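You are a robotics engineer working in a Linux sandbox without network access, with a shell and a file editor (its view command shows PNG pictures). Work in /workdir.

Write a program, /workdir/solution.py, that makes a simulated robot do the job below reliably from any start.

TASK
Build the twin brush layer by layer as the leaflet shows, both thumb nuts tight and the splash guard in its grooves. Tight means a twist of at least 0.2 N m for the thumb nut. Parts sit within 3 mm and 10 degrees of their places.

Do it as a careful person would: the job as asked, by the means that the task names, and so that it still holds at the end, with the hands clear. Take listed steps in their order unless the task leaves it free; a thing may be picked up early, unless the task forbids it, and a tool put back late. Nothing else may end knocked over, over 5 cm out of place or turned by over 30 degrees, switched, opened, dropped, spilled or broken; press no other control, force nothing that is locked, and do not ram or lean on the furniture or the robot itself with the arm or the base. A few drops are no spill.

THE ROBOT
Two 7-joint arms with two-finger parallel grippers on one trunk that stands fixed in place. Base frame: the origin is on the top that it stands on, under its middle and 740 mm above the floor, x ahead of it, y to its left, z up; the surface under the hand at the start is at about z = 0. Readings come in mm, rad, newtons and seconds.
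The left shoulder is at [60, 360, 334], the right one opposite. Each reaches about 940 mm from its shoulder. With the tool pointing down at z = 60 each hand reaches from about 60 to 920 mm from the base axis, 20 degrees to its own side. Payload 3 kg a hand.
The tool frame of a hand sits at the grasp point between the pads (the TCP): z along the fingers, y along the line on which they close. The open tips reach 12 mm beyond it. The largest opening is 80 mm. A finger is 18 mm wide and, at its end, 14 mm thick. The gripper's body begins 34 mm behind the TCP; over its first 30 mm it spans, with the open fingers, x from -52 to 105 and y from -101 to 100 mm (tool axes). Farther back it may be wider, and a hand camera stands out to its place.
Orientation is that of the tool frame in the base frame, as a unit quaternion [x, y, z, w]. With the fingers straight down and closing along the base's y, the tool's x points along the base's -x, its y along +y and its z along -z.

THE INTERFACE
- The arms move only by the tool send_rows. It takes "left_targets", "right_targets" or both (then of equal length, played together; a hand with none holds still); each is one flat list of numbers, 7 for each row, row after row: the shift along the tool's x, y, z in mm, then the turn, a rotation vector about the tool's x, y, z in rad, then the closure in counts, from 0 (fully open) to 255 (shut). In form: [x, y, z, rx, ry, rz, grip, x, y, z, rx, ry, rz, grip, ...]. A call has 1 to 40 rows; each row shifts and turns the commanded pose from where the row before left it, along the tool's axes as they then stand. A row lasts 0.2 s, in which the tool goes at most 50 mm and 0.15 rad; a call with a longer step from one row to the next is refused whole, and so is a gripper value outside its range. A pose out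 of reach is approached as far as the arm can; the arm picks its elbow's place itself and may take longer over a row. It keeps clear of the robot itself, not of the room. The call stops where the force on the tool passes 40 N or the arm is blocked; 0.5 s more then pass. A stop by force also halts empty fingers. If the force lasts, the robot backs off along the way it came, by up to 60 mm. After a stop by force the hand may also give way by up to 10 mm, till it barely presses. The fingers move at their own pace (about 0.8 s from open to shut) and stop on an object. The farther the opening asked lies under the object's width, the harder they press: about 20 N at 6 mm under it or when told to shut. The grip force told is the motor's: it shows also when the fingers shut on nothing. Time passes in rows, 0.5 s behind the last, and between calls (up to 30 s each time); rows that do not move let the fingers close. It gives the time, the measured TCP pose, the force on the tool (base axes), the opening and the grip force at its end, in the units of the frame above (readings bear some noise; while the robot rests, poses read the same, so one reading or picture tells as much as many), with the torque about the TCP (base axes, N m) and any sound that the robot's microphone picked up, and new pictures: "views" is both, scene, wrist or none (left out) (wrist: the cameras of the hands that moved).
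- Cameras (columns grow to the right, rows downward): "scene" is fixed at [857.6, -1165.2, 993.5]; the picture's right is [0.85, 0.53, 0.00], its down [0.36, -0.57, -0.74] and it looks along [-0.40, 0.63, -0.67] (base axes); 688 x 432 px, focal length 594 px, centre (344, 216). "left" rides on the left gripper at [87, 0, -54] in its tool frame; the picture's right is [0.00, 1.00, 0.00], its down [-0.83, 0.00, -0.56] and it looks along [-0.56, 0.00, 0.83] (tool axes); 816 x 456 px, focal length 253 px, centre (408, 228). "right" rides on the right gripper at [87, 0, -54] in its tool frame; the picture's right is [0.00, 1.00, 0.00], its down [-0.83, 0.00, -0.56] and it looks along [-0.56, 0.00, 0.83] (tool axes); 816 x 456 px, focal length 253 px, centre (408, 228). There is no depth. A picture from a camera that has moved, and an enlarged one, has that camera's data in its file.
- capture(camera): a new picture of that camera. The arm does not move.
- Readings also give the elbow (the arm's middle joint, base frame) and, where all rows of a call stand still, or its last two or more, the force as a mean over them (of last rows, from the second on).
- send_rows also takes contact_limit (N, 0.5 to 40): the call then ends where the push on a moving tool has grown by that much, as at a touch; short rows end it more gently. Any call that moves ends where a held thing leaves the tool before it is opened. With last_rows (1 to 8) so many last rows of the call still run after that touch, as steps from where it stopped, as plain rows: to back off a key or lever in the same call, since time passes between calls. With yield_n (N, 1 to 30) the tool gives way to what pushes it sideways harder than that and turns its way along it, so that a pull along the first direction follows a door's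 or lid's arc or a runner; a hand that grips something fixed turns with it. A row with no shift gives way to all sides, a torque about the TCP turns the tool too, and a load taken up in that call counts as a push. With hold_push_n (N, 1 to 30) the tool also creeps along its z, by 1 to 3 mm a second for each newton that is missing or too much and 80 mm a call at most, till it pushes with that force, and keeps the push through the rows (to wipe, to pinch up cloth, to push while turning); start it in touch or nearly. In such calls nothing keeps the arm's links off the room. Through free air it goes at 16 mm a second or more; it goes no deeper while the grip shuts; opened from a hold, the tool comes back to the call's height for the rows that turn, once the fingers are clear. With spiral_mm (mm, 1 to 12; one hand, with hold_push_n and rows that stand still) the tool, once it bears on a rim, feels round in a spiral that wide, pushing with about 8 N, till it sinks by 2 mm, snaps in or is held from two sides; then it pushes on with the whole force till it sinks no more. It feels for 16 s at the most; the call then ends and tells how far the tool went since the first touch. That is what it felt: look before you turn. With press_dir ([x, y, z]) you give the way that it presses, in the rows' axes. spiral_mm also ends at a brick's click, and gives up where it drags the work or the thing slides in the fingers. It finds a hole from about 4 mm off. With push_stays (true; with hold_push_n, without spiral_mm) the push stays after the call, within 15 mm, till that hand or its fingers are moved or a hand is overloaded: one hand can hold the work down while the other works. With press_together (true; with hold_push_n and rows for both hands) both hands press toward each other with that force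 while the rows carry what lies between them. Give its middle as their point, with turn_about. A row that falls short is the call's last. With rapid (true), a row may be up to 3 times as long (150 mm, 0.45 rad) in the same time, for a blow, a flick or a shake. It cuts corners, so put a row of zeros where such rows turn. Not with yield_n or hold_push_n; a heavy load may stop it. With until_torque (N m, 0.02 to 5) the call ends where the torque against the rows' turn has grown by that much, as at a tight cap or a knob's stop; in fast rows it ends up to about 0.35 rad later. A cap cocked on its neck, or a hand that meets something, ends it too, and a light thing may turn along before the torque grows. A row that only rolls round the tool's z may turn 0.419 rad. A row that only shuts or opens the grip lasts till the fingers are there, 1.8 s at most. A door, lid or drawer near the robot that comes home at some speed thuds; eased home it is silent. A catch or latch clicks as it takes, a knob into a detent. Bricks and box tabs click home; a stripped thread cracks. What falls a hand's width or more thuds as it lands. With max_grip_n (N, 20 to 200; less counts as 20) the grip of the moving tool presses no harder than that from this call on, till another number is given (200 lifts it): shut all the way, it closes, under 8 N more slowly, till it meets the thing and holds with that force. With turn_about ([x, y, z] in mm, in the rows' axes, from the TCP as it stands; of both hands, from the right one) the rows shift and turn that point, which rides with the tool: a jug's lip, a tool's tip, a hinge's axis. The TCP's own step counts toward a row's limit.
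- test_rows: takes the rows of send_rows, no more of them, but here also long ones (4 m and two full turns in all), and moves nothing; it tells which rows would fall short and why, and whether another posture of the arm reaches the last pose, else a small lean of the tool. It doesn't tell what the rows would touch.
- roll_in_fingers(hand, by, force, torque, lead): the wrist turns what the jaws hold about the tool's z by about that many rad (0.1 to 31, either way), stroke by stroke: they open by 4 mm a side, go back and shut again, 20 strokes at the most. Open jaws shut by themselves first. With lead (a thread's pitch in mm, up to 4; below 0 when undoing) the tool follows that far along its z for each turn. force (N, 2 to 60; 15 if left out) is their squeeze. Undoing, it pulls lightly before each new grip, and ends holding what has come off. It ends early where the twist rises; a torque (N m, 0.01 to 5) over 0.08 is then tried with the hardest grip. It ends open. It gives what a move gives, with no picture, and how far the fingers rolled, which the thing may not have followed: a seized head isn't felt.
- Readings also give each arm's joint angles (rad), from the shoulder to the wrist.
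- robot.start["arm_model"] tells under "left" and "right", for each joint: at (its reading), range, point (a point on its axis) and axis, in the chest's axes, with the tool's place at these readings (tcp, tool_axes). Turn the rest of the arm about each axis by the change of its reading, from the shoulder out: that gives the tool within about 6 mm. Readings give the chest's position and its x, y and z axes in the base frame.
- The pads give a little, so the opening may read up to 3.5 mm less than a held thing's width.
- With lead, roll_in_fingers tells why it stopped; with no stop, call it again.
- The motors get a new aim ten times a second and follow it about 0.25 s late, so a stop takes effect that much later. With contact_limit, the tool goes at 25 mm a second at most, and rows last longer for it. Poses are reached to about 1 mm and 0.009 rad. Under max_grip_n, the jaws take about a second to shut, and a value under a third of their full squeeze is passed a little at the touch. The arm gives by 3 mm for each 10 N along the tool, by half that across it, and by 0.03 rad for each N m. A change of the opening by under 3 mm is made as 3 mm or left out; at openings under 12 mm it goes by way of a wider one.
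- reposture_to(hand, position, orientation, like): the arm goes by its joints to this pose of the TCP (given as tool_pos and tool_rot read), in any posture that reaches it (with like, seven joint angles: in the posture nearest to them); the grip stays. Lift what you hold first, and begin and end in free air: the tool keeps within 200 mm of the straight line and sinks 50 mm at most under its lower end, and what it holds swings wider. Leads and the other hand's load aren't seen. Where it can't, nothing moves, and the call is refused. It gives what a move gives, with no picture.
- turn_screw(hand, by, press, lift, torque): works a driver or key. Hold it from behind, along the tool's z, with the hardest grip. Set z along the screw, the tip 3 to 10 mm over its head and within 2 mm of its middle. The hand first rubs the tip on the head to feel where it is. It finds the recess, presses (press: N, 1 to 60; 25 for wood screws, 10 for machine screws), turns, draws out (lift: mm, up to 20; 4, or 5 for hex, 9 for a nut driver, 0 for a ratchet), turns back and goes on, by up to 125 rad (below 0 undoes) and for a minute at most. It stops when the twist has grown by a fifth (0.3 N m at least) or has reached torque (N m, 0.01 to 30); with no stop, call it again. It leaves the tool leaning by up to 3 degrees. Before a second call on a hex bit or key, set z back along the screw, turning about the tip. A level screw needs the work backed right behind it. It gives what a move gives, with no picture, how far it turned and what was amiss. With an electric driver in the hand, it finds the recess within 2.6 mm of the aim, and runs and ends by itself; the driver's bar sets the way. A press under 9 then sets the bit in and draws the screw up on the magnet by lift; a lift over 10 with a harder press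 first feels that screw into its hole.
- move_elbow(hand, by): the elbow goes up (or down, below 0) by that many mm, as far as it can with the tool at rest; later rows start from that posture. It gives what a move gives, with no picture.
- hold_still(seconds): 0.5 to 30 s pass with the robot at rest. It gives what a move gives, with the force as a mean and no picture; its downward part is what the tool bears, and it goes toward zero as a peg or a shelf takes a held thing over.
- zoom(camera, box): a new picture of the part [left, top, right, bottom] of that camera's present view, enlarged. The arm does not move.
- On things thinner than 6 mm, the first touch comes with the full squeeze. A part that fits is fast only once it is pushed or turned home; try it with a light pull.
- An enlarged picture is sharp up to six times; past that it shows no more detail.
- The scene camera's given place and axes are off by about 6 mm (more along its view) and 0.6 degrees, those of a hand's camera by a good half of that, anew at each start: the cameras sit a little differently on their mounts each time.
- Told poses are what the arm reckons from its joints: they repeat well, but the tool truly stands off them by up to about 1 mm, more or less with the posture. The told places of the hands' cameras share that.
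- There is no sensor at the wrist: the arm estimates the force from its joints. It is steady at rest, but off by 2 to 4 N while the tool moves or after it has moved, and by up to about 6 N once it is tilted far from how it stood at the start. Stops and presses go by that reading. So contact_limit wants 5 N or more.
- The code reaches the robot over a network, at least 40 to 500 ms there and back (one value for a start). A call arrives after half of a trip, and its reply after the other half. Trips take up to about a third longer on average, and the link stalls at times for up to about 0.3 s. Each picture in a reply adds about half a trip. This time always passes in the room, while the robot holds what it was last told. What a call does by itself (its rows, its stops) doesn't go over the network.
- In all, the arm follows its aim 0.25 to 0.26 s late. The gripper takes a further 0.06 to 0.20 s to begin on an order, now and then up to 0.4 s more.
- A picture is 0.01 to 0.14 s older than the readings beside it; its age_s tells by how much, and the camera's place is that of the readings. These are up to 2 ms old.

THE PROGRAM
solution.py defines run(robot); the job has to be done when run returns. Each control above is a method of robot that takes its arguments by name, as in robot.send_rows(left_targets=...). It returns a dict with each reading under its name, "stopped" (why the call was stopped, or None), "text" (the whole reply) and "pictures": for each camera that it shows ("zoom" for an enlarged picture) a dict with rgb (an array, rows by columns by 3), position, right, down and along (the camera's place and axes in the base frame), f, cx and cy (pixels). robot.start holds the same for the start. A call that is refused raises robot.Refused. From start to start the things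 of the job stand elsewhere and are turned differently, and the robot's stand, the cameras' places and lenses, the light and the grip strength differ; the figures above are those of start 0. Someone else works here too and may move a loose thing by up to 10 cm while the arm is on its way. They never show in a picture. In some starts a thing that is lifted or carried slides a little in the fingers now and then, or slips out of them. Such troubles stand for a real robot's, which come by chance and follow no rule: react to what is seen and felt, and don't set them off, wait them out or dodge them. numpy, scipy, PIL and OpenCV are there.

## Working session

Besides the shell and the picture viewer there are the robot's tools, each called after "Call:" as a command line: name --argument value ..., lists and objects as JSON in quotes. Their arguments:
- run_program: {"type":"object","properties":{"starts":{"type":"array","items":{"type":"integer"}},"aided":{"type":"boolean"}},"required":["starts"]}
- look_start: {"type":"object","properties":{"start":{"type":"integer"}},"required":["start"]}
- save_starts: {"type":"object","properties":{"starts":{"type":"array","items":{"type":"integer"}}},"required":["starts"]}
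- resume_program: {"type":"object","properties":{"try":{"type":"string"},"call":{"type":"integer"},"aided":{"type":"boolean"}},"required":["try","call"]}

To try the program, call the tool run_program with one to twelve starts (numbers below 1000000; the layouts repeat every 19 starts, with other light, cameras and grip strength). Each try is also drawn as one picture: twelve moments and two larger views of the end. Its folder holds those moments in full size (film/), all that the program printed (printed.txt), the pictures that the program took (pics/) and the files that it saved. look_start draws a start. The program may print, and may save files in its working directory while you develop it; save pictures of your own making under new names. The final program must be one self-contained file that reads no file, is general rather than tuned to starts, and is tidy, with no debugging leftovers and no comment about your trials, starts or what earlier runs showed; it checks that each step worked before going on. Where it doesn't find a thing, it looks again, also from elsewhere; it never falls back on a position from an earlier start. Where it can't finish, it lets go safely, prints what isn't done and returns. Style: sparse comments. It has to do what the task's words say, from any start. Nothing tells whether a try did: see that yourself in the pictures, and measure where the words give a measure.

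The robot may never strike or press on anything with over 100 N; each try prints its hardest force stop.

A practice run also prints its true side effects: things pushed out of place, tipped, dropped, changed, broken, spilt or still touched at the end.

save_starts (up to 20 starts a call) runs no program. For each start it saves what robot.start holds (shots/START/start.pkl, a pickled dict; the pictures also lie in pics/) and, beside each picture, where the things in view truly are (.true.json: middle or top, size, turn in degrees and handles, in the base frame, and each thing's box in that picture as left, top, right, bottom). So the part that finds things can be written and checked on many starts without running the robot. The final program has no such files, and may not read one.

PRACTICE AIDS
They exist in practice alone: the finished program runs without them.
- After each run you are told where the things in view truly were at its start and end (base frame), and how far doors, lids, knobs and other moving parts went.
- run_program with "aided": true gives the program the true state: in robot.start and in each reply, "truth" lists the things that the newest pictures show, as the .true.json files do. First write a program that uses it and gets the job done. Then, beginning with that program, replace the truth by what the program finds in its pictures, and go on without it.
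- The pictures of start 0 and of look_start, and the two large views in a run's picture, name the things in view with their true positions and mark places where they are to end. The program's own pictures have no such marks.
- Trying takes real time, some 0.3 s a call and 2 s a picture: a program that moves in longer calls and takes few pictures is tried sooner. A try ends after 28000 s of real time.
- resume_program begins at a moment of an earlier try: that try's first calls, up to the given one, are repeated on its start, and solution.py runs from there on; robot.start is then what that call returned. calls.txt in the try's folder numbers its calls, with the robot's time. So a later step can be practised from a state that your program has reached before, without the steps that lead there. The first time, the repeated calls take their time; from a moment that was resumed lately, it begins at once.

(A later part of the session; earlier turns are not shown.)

```bash
cd /workdir && ls && wc -l src/* && cat build.py && cat src/a_head.py src/a_const.py src/b_geom.py src/c_arm.py
```

```text
ba.pkl
ba.py
basefit.pkl
build.py
dv.py
ev.py
ev1.py
fitbase.py
fitdisc.py
lib0.py
mont.py
pics
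plan_all.py
runs
s.py
shots
solution.py
src
start0
t2.py
tri.py
v
   17 src/a_const.py
   13 src/a_head.py
   91 src/b_geom.py
  169 src/c_arm.py
  176 src/d_fit.py
   44 src/dev_collect.py
   16 src/dev_log.py
   54 src/dev_phys.py
   96 src/dev_stage1.py
   63 src/e_see.py
   54 src/f_models.py
   95 src/g_kinds.py
  132 src/h_room.py
  340 src/i_job.py
 1360 total
import sys,re
P=['a_head','a_const','b_geom','c_arm','d_fit','e_see','f_models','g_kinds','h_room','i_job']
def text(dev,extra=''):
    T=[open(f'/workdir/src/{p}.py').read() for p in P]
    if dev: return T[0]+open('/workdir/src/dev_log.py').read()+''.join(T[1:])+'\n'+extra+'\n'
    return ''.join(l for l in ''.join(T).splitlines(True) if not l.rstrip().endswith('# dev'))
if __name__=='__main__':
    open('/workdir/solution.py','w').write(text(sys.argv[1]=='dev','\n'.join(sys.argv[2:])))
"""Builds the twin brush: seven layers on two hex shafts, bridge bar, two thumb nuts, splash guard.

Lengths are in mm, poses are 4x4 matrices in the robot's base frame.
"""
import itertools
from dataclasses import dataclass
from functools import partial

import cv2
import numpy as np
from scipy.optimize import least_squares
from scipy.spatial.transform import Rotation


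UP = np.array([0.0, 0.0, 1.0])

FULL_OPENING = 80.0
WRIST_BACK, WRIST_ASIDE = 207.0, 88.0
TRAVEL_Z = 200.0
STAND_OFF = 70.0

# The kit, in the axes of its base: x from the left shaft to the right one, y towards the guard, z from the table.
SHAFT_X, PLATE_Z, SHOULDER_Z, TIP_Z = 26.0, 25.0, 117.8, 145.9
POST_Z, GROOVE_Y = 50.45, 50.3
BOARD_X, BOARD_Y, BOARD_Z = (-420.0, 420.0), (-150.0, 170.0), 9.0
LAYER = 14.0
BAR_HALF = np.array([42.0, 13.0, 4.5])
GUARD_HALF = np.array([65.5, 2.0, 50.0])
THREAD_LEAD = 1.25
NUT_TORQUE = 0.3
# ---------------------------------------------------------------- geometry

def pose(position=(0, 0, 0), rotvec=(0, 0, 0)):
    T = np.eye(4)
    T[:3, :3] = Rotation.from_rotvec(np.array(rotvec, float)).as_matrix()
    T[:3, 3] = position
    return T


def level(position, yaw=0.0):
    return pose(position, (0, 0, yaw))


def shifted(T, by):
    return pose(by) @ T


def raised_to(T, z):
    return shifted(T, (0, 0, z - T[2, 3]))


def apply(T, points):
    return np.asarray(points, float) @ T[:3, :3].T + T[:3, 3]


def inverse(T):
    return np.linalg.inv(T)


def unit(v):
    return v / np.maximum(np.linalg.norm(v, axis=-1, keepdims=True), 1e-9)


def wrap(angle, period=2 * np.pi):
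    return (angle + period / 2) % period - period / 2


def ramp(x, low, high):
    return np.clip((x - low) / (high - low), 0, 1)


def heading(v):
    return np.arctan2(v[1], v[0])


def gap(a, b):
    """Level distance between two points."""
    return float(np.hypot(a[0] - b[0], a[1] - b[1]))


def rotvec_of(T):
    return Rotation.from_matrix(T[:3, :3]).as_rotvec()


def swing(a, b):
    """The shortest rotation vector from direction a to direction b."""
    axis = np.cross(a, b)
    return unit(axis) * np.arctan2(np.linalg.norm(axis), np.dot(a, b))


def tilt_of(T):
    return float(np.arccos(np.clip(T[2, 2], -1, 1)))


def hand_pose(position, yaw, tilt=(0, 0, 0)):
    """Fingers down, the camera's side towards yaw, then tilted about the base axes."""
    return pose(position, tilt) @ level((0, 0, 0), yaw) @ pose(rotvec=(np.pi, 0, 0))


def yaw_and_tilt(T):
    tilt = swing(-UP, T[:3, 2])
    return heading(Rotation.from_rotvec(-tilt).apply(T[:3, 0].copy())), tilt


def grid(*spans, step):
    axes = [np.linspace(a, b, int(np.ceil((b - a) / step)) + 1) for a, b in spans]
    return np.stack(np.meshgrid(*axes, indexing='ij'), -1).reshape(-1, len(spans))


def ring_points(radius, z, count):
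    a = np.arange(count) * 2 * np.pi / count
    return np.c_[radius * np.cos(a), radius * np.sin(a), np.full(count, z)]


def column(radius, bottom, top, step=5.0):
    count = int(max(8, 2 * np.pi * radius / step))
    wall = [ring_points(radius, z, count) for (z,) in grid((bottom, top), step=step)]
    lid = [ring_points(r, top, count) for r in np.arange(0, radius, 7.0)]
    return np.vstack(wall + lid)


# ---------------------------------------------------------------- arms

class Trouble(Exception):
    """A step went wrong."""


class View:
    """A picture with the pose of the camera that took it."""

    def __init__(self, picture, correction=np.eye(4)):
        self.rgb = np.asarray(picture['rgb'])
        self.told = np.eye(4)
        self.told[:3] = np.c_[picture['right'], picture['down'], picture['along'], picture['position']]
        self.told[:3, :3] = Rotation.from_matrix(self.told[:3, :3]).as_matrix()
        self.camera = self.told @ correction
        self.f, self.centre = float(picture['f']), np.array([picture['cx'], picture['cy']], float) - 0.5
        self.size = np.array(self.rgb.shape[1::-1])

    @property
    def eye(self):
        return self.camera[:3, 3]

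    def depth(self, points):
        return (np.asarray(points, float) - self.eye) @ self.camera[:3, 2]

    def project(self, points):
        q = (np.asarray(points, float) - self.eye) @ self.camera[:3, :3]
        return self.centre + self.f * q[..., :2] / np.maximum(q[..., 2:], 1e-3)

    def shows(self, points, border=2):
        px = self.project(points)
        return (self.depth(points) > 1) & np.all((px >= border) & (px < self.size - border), -1)


class Arm:
    def __init__(self, robot, name, shared):
        self.robot, self.name, self.shared = robot, name, shared
        start = robot.start
        self.shoulder = np.add(start['chest position'], start['arm_model'][name]['point'][0])
        self.easy_roll = np.pi / 4 if name == 'right' else -np.pi / 4
        self.aim = self.pose
        self.mount = inverse(self.pose) @ View(start['pictures'][name]).told
        self.correction = np.eye(4)
        self.calibrated = False
        self.width = FULL_OPENING

    def read(self, key):
        return np.array(self.shared['readings'][f'{self.name}_{key}'], float)

    @property
    def pose(self):
        T = pose(self.read('tool_pos'))
        T[:3, :3] = Rotation.from_quat(self.read('tool_rot')).as_matrix()
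        return T

    @property
    def opening(self):
        return float(self.read('opening'))

    def roll(self, T):
        """The hand's turn away from the middle of the wrist's range."""
        return wrap(yaw_and_tilt(T)[0] - np.pi - heading(T[:3, 3] - self.shoulder) - self.easy_roll)

    def wrist(self, T):
        """Where the forearm ends."""
        z = T[:3, 2]
        back = T[:3, 3] - WRIST_BACK * z
        inward = self.shoulder - back
        return back + WRIST_ASIDE * unit(inward - (inward @ z) * z)

    def fold(self, T):
        return float(np.linalg.norm(self.wrist(T) - self.shoulder))

    def suits(self, T):
        return abs(self.roll(T)) < 2.8 and 190 < self.fold(T) < 730

    def strain(self, T):
        """How near the pose brings the wrist or the elbow to its stop."""
        return ramp(abs(self.roll(T)), 2.2, 2.8) + ramp(self.fold(T), 250, 190) + ramp(self.fold(T), 670, 730)

    def turn_to(self, T):
        return np.hypot(self.roll(T) - self.roll(self.aim), np.linalg.norm(yaw_and_tilt(T)[1] - yaw_and_tilt(self.aim)[1]))

    def path(self, goals, step, turn):
        """Poses through the goals, rolling the way that stays within the wrist's range."""
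        poses, here = [], self.aim
        for goal in goals:
            (yaw, tilt), (end_yaw, end_tilt) = yaw_and_tilt(here), yaw_and_tilt(goal)
            a, b = here[:3, 3], goal[:3, 3]
            by = self.roll(goal) - self.roll(here) + wrap(heading(b - self.shoulder) - heading(a - self.shoulder))
            angle = np.hypot(by, np.linalg.norm(end_tilt - tilt))
            count = int(max(1, np.ceil(np.linalg.norm(b - a) / step), np.ceil(angle / turn)))
            for k in np.arange(1, count + 1) / count:
                poses.append(hand_pose(a + k * (b - a), yaw + k * by, tilt + k * (end_tilt - tilt)))
            here = goal
        return poses

    def rows(self, poses):
        grip = float(round(255 * (1 - np.clip(self.width / FULL_OPENING, 0, 1))))
        steps = [inverse(a) @ b for a, b in zip([self.aim] + poses, poses)]
        return {f'{self.name}_targets': [float(x) for s in steps for x in (*s[:3, 3], *rotvec_of(s), grip)]}

    def reaches(self, *goals):
        try:
            reply = self.robot.test_rows(**self.rows(self.path(goals, 400, 0.7)))
        except self.robot.Refused:
            return False
        return 'short' not in reply['text']

    def note(self, reply, aim=None):
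        """Takes over the readings and keeps track of the commanded pose, which the arm follows within 1 mm."""
        self.shared['readings'] = reply
        miss = inverse(self.aim if aim is None else aim) @ self.pose
        off = np.linalg.norm(miss[:3, 3]) > 3 or np.linalg.norm(rotvec_of(miss)) > 0.03
        if aim is None or reply['stopped'] or off:
            self.aim = self.pose
        else:
            self.aim = aim @ pose(0.25 * miss[:3, 3], 0.25 * rotvec_of(miss))
        return not reply['stopped'] and not off

    def move(self, *goals, step=45.0, turn=0.13, **options):
        """True if the hand got there without a stop."""
        poses = self.path([goal for goal in goals for _ in range(2)], step, turn)[:-1]
        for k in range(0, len(poses), 40):
            part = poses[k:k + 40]
            if not self.note(self.robot.send_rows(**self.rows(part), **options), part[-1]):
                return False
        return True

    def go(self, *goals, **options):
        if not self.move(*goals, **options):
            raise Trouble(f'the {self.name} arm did not get where it was sent')

    def settle(self, goal, tolerance=0.45):
        """Works off the joints' friction till the hand stands at the goal."""
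        for _ in range(5):
            miss = inverse(goal) @ self.pose
            if np.linalg.norm(miss[:2, 3]) < tolerance and np.linalg.norm(rotvec_of(miss)) < 0.008:
                return
            self.go(goal @ pose((0, 0, -1.5)), goal @ pose(-0.4 * miss[:3, 3], -0.4 * rotvec_of(miss)))

    def grip(self, width):
        self.width = width
        self.note(self.robot.send_rows(**self.rows([self.aim])), self.aim)

    def raise_elbow(self):
        if abs(self.read('joint angles')[2]) > 0.7:
            try:
                self.note(self.robot.move_elbow(hand=self.name, by=200), self.aim)
            except self.robot.Refused:
                pass

    def tool_in(self, view):
        return view.told @ inverse(self.mount)

    def look(self):
        return View(self.robot.capture(camera=self.name)['pictures'][self.name], self.correction)

    def zoom(self, points):
        """An enlarged picture that holds these points."""
        whole = View(self.robot.start['pictures'][self.name])
        whole.camera = self.pose @ self.mount @ self.correction
        px = np.clip(whole.project(points), 0, whole.size)
        size = np.clip(np.max(np.ptp(px, axis=0) / whole.size), 1 / 6, 1) * whole.size
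        corner = np.clip((px.min(0) + px.max(0) - size) / 2, 0, whole.size - size)
        box = [int(round(x)) for x in (*corner, *(corner + size))]
        return View(self.robot.zoom(camera=self.name, box=box)['pictures']['zoom'], self.correction)
```

```bash
cd /workdir && cat src/d_fit.py src/e_see.py src/f_models.py src/g_kinds.py
```

```text
# ---------------------------------------------------------------- fitting outlines to pictures
# A model is a function of the eye's place (in the thing's axes) that gives rows [point, tangent] of its visible edges.

def line(a, b, step=2.0):
    a, b = np.array(a, float), np.array(b, float)
    count = max(2, int(round(np.linalg.norm(b - a) / step)))
    k = 0.08 + 0.84 * (np.arange(count)[:, None] + 0.5) / count
    return np.c_[a + k * (b - a), np.tile(unit(b - a), (count, 1))]


def polygon(corners, step=2.0):
    return np.vstack([line(a, b, step) for a, b in zip(corners, np.roll(corners, -1, 0))])


def rectangle(x0, x1, y0, y1, z, step=3.0):
    return polygon(np.array([(x0, y0, z), (x1, y0, z), (x1, y1, z), (x0, y1, z)]), step)


def circle(radius, z, count=48, x=0.0):
    p = ring_points(1.0, 0.0, count)
    return np.c_[p * radius + (x, 0, z), np.cross(UP, p)]


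def block(half, eye, step):
    """The edges of a box that the eye sees."""
    rows = []
    for axis in range(3):
        for signs in itertools.product((-1, 1), repeat=2):
            middle, reach = np.insert(signs, axis, 0) * half, np.eye(3)[axis] * half
            if np.any(np.sign(middle) * eye > half):
                rows.append(line(middle - reach, middle + reach, min(step, half[axis] / 2)))
    return np.vstack(rows)


def facing(rim, eye):
    """Those rows of a level, anticlockwise rim whose outer wall faces the eye."""
    return np.sum(np.cross(rim[:, 3:], UP) * (eye - rim[:, :3]), 1) > 0


def flanks(radius, bottom, top, eye, x=0.0, step=2.0):
    """The two outlines of an upright cylinder."""
    towards = eye - (x, 0, 0)
    spread = np.arccos(min(1.0, radius / max(np.hypot(*towards[:2]), 1e-6)))
    if spread < 0.5:
        return np.zeros((0, 6))
    feet = [np.array([x + radius * np.cos(a), radius * np.sin(a), 0]) for a in heading(towards) + np.array([spread, -spread])]
    return np.vstack([line(p + bottom * UP, p + top * UP, step) for p in feet])


def beside_pole(edges, eye, x, radius, bottom, top):
    """Those rows that an upright pole at (x, 0) does not hide."""
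    ray = eye - edges[:, :3]
    offset = (x, 0) - edges[:, :2]
    k = np.sum(offset * ray[:, :2], 1) / np.maximum(np.sum(ray[:, :2] ** 2, 1), 1e-6)
    k = np.clip(k, np.maximum((bottom - edges[:, 2]) / ray[:, 2], 0), np.maximum((top - edges[:, 2]) / ray[:, 2], 0))
    return (np.linalg.norm(k[:, None] * ray[:, :2] - offset, axis=1) > radius) | (edges[:, 2] > top)


def trace(view, edges, T):
    """Pixels and picture normals of edges placed by T."""
    points = apply(T, edges[:, :3])
    px = view.project(points)
    along = unit(view.project(points + 0.3 * edges[:, 3:] @ T[:3, :3].T) - px)
    return px, np.c_[-along[:, 1], along[:, 0]]


def visible(view, model, T):
    edges = model(apply(inverse(T), view.eye))
    return edges[view.shows(apply(T, edges[:, :3]))]


def pixels_per_mm(view, T):
    return view.f / max(float(view.depth(T[:3, 3])), 20.0)


def toned(view):
    if not hasattr(view, 'toned'):
        view.toned = cv2.GaussianBlur(np.sqrt(view.rgb.astype(np.float32) + 4), (0, 0), 1.0)
    return view.toned


def edge_maps(view, shrink, bins=12):
    """For each direction, how clearly an edge with that normal lies at or near each pixel."""
    small = cv2.resize(toned(view), None, fx=1 / shrink, fy=1 / shrink, interpolation=cv2.INTER_AREA)
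    gx, gy = (cv2.Sobel(small, cv2.CV_32F, *d, scale=1 / 8) for d in ((1, 0), (0, 1)))
    xx, xy, yy = (np.sum(a * b, 2) for a, b in ((gx, gx), (gx, gy), (gy, gy)))
    size = np.sqrt(xx + yy)
    clear = size / (size + 0.35) * (size > 0.75 * cv2.dilate(size, np.ones((3, 3), np.uint8)))
    angle = 0.5 * np.arctan2(2 * xy, xx - yy)
    maps = [clear * np.abs(np.cos(angle - k * np.pi / bins)) ** 12 for k in range(bins)]
    maps = [cv2.GaussianBlur(cv2.dilate(m, np.ones((2, 2), np.uint8)), (0, 0), 0.9) for m in maps]
    return np.stack(maps)


def search(views, model, guesses, shifts, keep, grain=0.7):
    """The best few of the guessed poses, each tried at all the shifts."""
    scores = np.zeros((len(guesses), len(shifts)))
    for view in views:
        shrink = max(1.0, grain * pixels_per_mm(view, guesses[0]))
        maps = np.pad(edge_maps(view, shrink), ((0, 0), (1, 1), (1, 1)))
        bins, height, width = maps.shape
        for score, T in zip(scores, guesses):
            edges = model(apply(inverse(T), view.eye))
            edges = edges[np.linspace(0, len(edges) - 1, min(len(edges), 140)).astype(int)]
            direction = np.round(heading(trace(view, edges, T)[1].T) * bins / np.pi).astype(int) % bins
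            px = (view.project(apply(T, edges[:, :3]) + shifts[:, None]) + 0.5) / shrink + 1.25
            x, y = np.clip(px, 0, (width - 1, height - 1)).astype(int).transpose(2, 0, 1)
            score += maps[direction, y, x].mean(1)
    return [shifted(guesses[k], shifts[scores[k].argmax()]) for k in np.argsort(-scores.max(1))[:keep]]


def match(view, edges, T, reach):
    """For each edge row the nearest strong picture edge within reach (px): place, normal, weight."""
    px, normal = trace(view, edges, T)
    steps = np.arange(-np.ceil(reach) - 2, np.ceil(reach) + 3)
    profile = 0
    for side in (-2, 0, 2):
        at = (px + side * normal[:, ::-1] * (1, -1))[:, None] + steps[:, None] * normal[:, None]
        profile = profile + cv2.remap(toned(view), at.astype(np.float32), None, cv2.INTER_LINEAR,
                                      borderMode=cv2.BORDER_REPLICATE) / 3
    slope = np.linalg.norm(profile[:, 2:] - profile[:, :-2], axis=2) / 2
    before, here, after = slope[:, :-2], slope[:, 1:-1], slope[:, 2:]
    worth = (here >= before) * (here > after) * here / (here + 0.5) * np.exp(-0.5 * (steps[2:-2] / (0.8 * reach)) ** 2)
    at = (np.arange(len(px)), worth.argmax(1))
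    bend = np.minimum(before[at] - 2 * here[at] + after[at], -1e-6)
    offset = steps[2:-2][at[1]] + np.clip(0.5 * (before[at] - after[at]) / bend, -0.5, 0.5)
    weight = (worth[at] > 0) * here[at] ** 2 / (here[at] ** 2 + 0.2 ** 2)
    return px + offset[:, None] * normal, normal, weight


def support(view, model, T):
    """The share of the model's edges that the picture bears out."""
    edges = visible(view, model, T)
    if len(edges) < 12:
        return 0.0
    tolerance = max(1.0, 0.15 * pixels_per_mm(view, T))
    target, normal, weight = match(view, edges, T, 2 * tolerance)
    miss = np.sum((trace(view, edges, T)[0] - target) * normal, 1)
    whole = len(model(apply(inverse(T), view.eye)))
    return float(np.sum(weight * np.exp(-0.5 * (miss / tolerance) ** 2)) / max(len(edges), 0.7 * whole))


def refine(views, model, T, reaches=(1.6, 1.0, 0.6, 0.4, 0.3), free=(0, 1, 2, 3, 4, 5)):
    """Pulls the model onto the picture edges; reaches in mm, free among its own shifts and turns."""
    free = list(free)
    for reach in reaches:
        rows, misses = [], []
        for view in views:
            edges = visible(view, model, T)
            if len(edges) < 12:
                continue
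            pixels = max(2.0, reach * pixels_per_mm(view, T))
            target, normal, weight = match(view, edges, T, pixels)
            miss = np.sum((target - trace(view, edges, T)[0]) * normal, 1)
            weight = np.sqrt(weight / (1 + (miss / (0.35 * pixels)) ** 2))
            q = (apply(T, edges[:, :3]) - view.eye) @ view.camera[:3, :3]
            pull = np.c_[normal, -np.sum(normal * q[:, :2], 1) / q[:, 2]] * view.f / q[:, 2:]
            pull = pull @ view.camera[:3, :3].T @ T[:3, :3]
            rows.append(np.c_[pull, np.cross(edges[:, :3], pull)][:, free] * weight[:, None])
            misses.append(miss * weight)
        if not rows:
            break
        J, miss = np.vstack(rows), np.concatenate(misses)
        change = np.zeros(6)
        change[free] = np.linalg.solve(J.T @ J + np.diag(np.repeat([0.1, 40.0], 3)[free]), J.T @ miss)
        T = T @ pose(change[:3], change[3:])
    return T


def best_fit(views, model, guesses, shifts, keep=3, grain=0.7, free=(0, 1, 2, 3, 4, 5)):
    """The pose that the pictures bear out best, and how well."""
    reaches = (2.5 * grain, 1.6 * grain, 1.0, 0.6, 0.4, 0.3)
    fits = [refine(views, model, T, reaches, free) for T in search(views, model, guesses, shifts, keep, grain)]
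    return max(((T, np.mean([support(view, model, T) for view in views])) for T in fits), key=lambda fit: fit[1])


# ---------------------------------------------------------------- spotting things by colour

class Plan:
    """A picture redrawn as seen from straight above, on a lattice of points."""

    def __init__(self, view, points):
        self.step = gap(points[0, 0], points[0, 1])
        self.seen = view.shows(points, 0)
        self.steep = self.seen & (unit(points - view.eye)[..., 2] < -0.55)
        rgb = cv2.remap(np.float32(view.rgb), np.float32(view.project(points)), None, cv2.INTER_LINEAR,
                        borderMode=cv2.BORDER_REPLICATE)
        self.r, self.g, self.b = np.log(rgb + 6).transpose(2, 0, 1)

    def offsets(self, radius):
        count = int(radius / self.step)
        return np.mgrid[-count:count + 1, -count:count + 1] * self.step

    def mean(self, values, mask):
        kernel = np.float32(mask) / np.sum(mask)
        return cv2.filter2D(np.float32(values * self.seen), -1, kernel, borderType=cv2.BORDER_CONSTANT)

    def around(self, values, inner, outer):
        r = np.hypot(*self.offsets(outer))
        return self.mean(values, (r >= inner) & (r <= outer))

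    def excess(self, values, width):
        """By how much each patch that is narrower than width stands out from its surroundings."""
        return cv2.morphologyEx(values, cv2.MORPH_TOPHAT, np.uint8(np.hypot(*self.offsets(width / 2)) <= width / 2))

    def likeness(self, kind):
        r, g, b, around = self.r, self.g, self.b, self.around
        yellow = ramp(self.excess(np.maximum(g - b, 0.2), 34), 0.15, 0.45) * ramp(r - g, 0.75, 0.55)
        if kind == 'base':
            return around(ramp(np.minimum(g - r, 3 * (g - b) + 0.4), 0.1, 0.6), 0, 50)
        if kind in ('blue ring', 'yellow ring'):
            colour = yellow if kind == 'yellow ring' else ramp(b - r, 0.35, 0.8)
            return around(colour, 16, 26) - around(colour, 36, 44) - 0.6 * around(colour, 0, 11)
        if kind == 'thumb nut':
            return around(yellow, 5, 11) - 2 * around(yellow, 22, 32)
        if kind == 'bridge bar':
            return 2.3 * around(ramp(r - g - np.maximum(g - b, 0), 0.2, 0.5), 0, 42)
        if kind == 'spacer':
            white = ramp(self.excess(b, 30), 0.1, 0.45) * ramp(np.abs(b - r), 0.8, 0.5)
            return around(white, 9, 16) - around(white, 22, 28) - 0.3 * around(white, 0, 5)
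        ridge, (y, x) = ramp(self.excess(b, 12), 0.03, 0.25), self.offsets(64)
        strips = [(np.abs(x * np.sin(a) - y * np.cos(a)) < 1.8) & (np.hypot(x, y) < 64) for a in np.radians(np.arange(0, 180, 4))]
        return np.max([self.mean(ridge, strip) for strip in strips], 0) - around(ridge, 0, 64)


def lattice(across, along, z, step):
    u, v = np.meshgrid(np.arange(*across, step), np.arange(*along, step))
    return np.dstack([u, v, np.full(u.shape, float(z))])


def peaks(points, score, least, apart):
    """The places where the score is highest, best first."""
    score, found = score.copy(), []
    while score.max() > least:
        found.append(points[np.unravel_index(score.argmax(), score.shape)])
        score[np.linalg.norm(points - found[-1], axis=2) < apart] = -np.inf
    return found


# ---------------------------------------------------------------- the things' outlines

def base_model(eye, built=PLATE_Z):
    """The base with its shafts and posts, the shafts being covered up to the height `built`."""
    plate = rectangle(-73.0, 73.0, -45.0, 60.2, 24.2, 7.0)
    rows = [plate[~facing(plate, eye)]]
    for side in (-1, 1):
        x = side * SHAFT_X
        corners = ring_points(7.04, SHOULDER_Z, 12)[1::2] + (x, 0, 0)
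        flats = np.vstack([line(a, b, 2.0) for a, b in zip(corners, np.roll(corners, -1, 0))])
        front = facing(flats, eye)
        if built < SHOULDER_Z - 10:
            turning = front[::len(flats) // 6] != np.roll(front[::len(flats) // 6], 1)
            rows += [flats[front]] + [line(c, c + (built + 5 - SHOULDER_Z) * UP, 5.0) for c in corners[turning]]
        if built < TIP_Z - 10:
            rows += [flanks(4.06, max(built + 2, 128), TIP_Z - 3, eye, x), circle(3.06, TIP_Z, 20, x)]
        for outline in ([(57, 43), (72, 43), (72, 57.2), (57, 57.2)], [(57, 46.35), (66.25, 46.35), (66.25, 54.35), (57, 54.35)]):
            rows += [line((side * a[0], a[1], POST_Z), (side * b[0], b[1], POST_Z), 2.2) for a, b in zip(outline, outline[1:])]
    rows = np.vstack(rows)
    for side in (-1, 1) if built > PLATE_Z else ():
        rows = rows[beside_pole(rows, eye, side * SHAFT_X, 30.0, PLATE_Z, min(built, SHOULDER_Z + 6))]
    return rows


def hex_hole():
    return np.vstack([polygon(ring_points(8.9, 7.0, 6), 1.7), polygon(ring_points(7.4, 5.5, 6), 1.5)])


def ring_model(eye):
    near = facing(circle(14.7, 7), eye)
    return np.vstack([hex_hole(), circle(14.85, 6.7)[~near], circle(14.6, 6.8)[near]])


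def spacer_model(eye):
    foot = circle(17.5, -6.6)
    return np.vstack([hex_hole(), circle(17.4, 6.75), foot[facing(foot, eye)], flanks(17.5, -5, 5, eye)])


def nut_model(eye):
    near = facing(circle(13.1, 0), eye)
    rims = [circle(13.1, z)[near] for z in (8.15, -1.9)]
    return np.vstack([circle(12.0, 9.05), circle(4.32, 9.0, 32), *rims, flanks(13.1, -1, 6, eye, step=1.5)])


def bar_model(eye):
    holes = [circle(5.0, 4.5, 24, side * SHAFT_X) for side in (-1, 1)]
    return np.vstack([block(BAR_HALF - 0.08, eye, 5.0), *holes])


def guard_model(eye):
    edges = block(GUARD_HALF - 0.2, eye, 5.0)
    return edges[(edges[:, 2] > -45) | (np.abs(edges[:, 0]) > 45)]


# ---------------------------------------------------------------- kinds of things

@dataclass(frozen=True)
class Kind:
    name: str
    count: int
    model: object
    half: tuple
    turns: int           # in how many turns about its axis it fits; 0 for any
    grip_z: float        # height of the grasp point over its middle
    least_colour: float

    @property
    def round(self):
        return self.turns != 2

    @property
    def width(self):
        return 2 * self.half[1]

    def corners(self, margin=0.0):
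        x, y, z = self.half
        return grid((-x - margin, x + margin), (-y - margin, y + margin), (-z, z), step=1000)

    def skin(self):
        x, y, z = self.half
        return column(x, -z, z) if self.round else grid((-x, x), (-y, y), (-z, z), step=6.0)


BLUE = Kind('blue ring', 4, ring_model, (29.0, 29.0, 7.0), 6, 7.0, 0.35)
YELLOW = Kind('yellow ring', 3, ring_model, (29.0, 29.0, 7.0), 6, 7.0, 0.35)
SPACER = Kind('spacer', 7, spacer_model, (17.5, 17.5, 7.0), 6, 7.0, 0.38)
BAR = Kind('bridge bar', 1, bar_model, tuple(BAR_HALF), 2, 9.5, 0.25)
NUT = Kind('thumb nut', 2, nut_model, (13.0, 13.0, 9.0), 0, 8.0, 0.4)
GUARD = Kind('splash guard', 1, guard_model, tuple(GUARD_HALF), 2, 48.0, 0.45)

# The leaflet: what goes on the left and on the right shaft, from the bottom up.
LAYERS = [(BLUE, SPACER), (SPACER, YELLOW)] * 3 + [(BLUE, SPACER)]


@dataclass(eq=False)
class Thing:
    kind: Kind
    pose: np.ndarray

    @property
    def place(self):
        return self.pose[:3, 3]


def identify(views, kind, middle, within):
    """Fits a thing that lies near this place in any turn, flat or leaning."""
    if kind.round:
        tilts = [(0, 0, 0), *ring_points(0.35, 0, 6)]
        yaws, grain = np.radians((0, 15, 30, 45)) if kind.turns else [0], 0.7
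    else:
        tilts, yaws, grain = [(0, 0, 0)], np.radians(np.arange(0, 180, 3)), 1.6
    guesses = [pose(middle, tilt) @ level((0, 0, 0), yaw) for tilt in tilts for yaw in yaws]
    return best_fit(views, kind.model, guesses, grid((-within, within), (-within, within), (0, 0), step=1.2 * grain), 4, grain)


def spot_things(views, bench):
    """The loose things that these pictures show, of each kind the most distinct first."""
    local = lattice((-520, 540), (-340, 200), 0, 2.0)
    floor = apply(bench.base, local)
    floor[..., 2] = bench.ground(floor)
    tops = floor + 13 * UP
    plans = [Plan(view, tops) for view in views]
    free = (np.abs(local[..., 0]) > 80) | (np.abs(local[..., 1] - 8) > 60)
    things = []
    for kind in (BLUE, YELLOW, BAR, NUT, SPACER):
        score = np.max([plan.likeness(kind.name) * plan.steep for plan in plans], 0) * free
        for thing in things:
            score[np.linalg.norm(tops - thing.place, axis=2) < thing.kind.half[1] + 0.6 * kind.half[1]] = 0
        missing = kind.count - sum(part.kind is kind for part in bench.fitted)
        for top in peaks(tops, score, kind.least_colour, 1.7 * kind.half[0])[:missing]:
            things.append(Thing(kind, pose(top + (kind.half[2] - 13 + 7 * (kind is BAR)) * UP)))
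            if kind is BAR:
                things[-1].pose = fit_from_afar(views, BAR, things[-1].place)[0]
    ridges = apply(bench.base, local) + (BOARD_Z + 2 * GUARD_HALF[2]) * UP
    score = np.max([plan.likeness(GUARD.name) * plan.seen for plan in (Plan(view, ridges) for view in views)], 0) * free
    fits = [fit_from_afar(views, GUARD, top - GUARD_HALF[2] * UP) for top in peaks(ridges, score, GUARD.least_colour, 70)[:10]]
    T, quality = max(fits, key=lambda fit: fit[1], default=(None, 0))
    log('guard fits', sorted([round(float(f[1]), 2) for f in fits])[-3:])  # dev
    return things + [Thing(GUARD, T)] * int(quality > 0.52)


def fit_from_afar(views, kind, middle):
    nearest = sorted((view for view in views if view.shows(middle, 20)), key=lambda view: gap(view.eye, middle))[:2]
    if len(nearest) < 2:
        return pose(middle), 0.0
    guesses = [level(middle, yaw) for yaw in np.radians(np.arange(0, 180, 3))]
    return best_fit(nearest, kind.model, guesses, grid((-20, 20), (-20, 20), (0, 0), step=2.0), 3, 2.0, (0, 1, 5))
```

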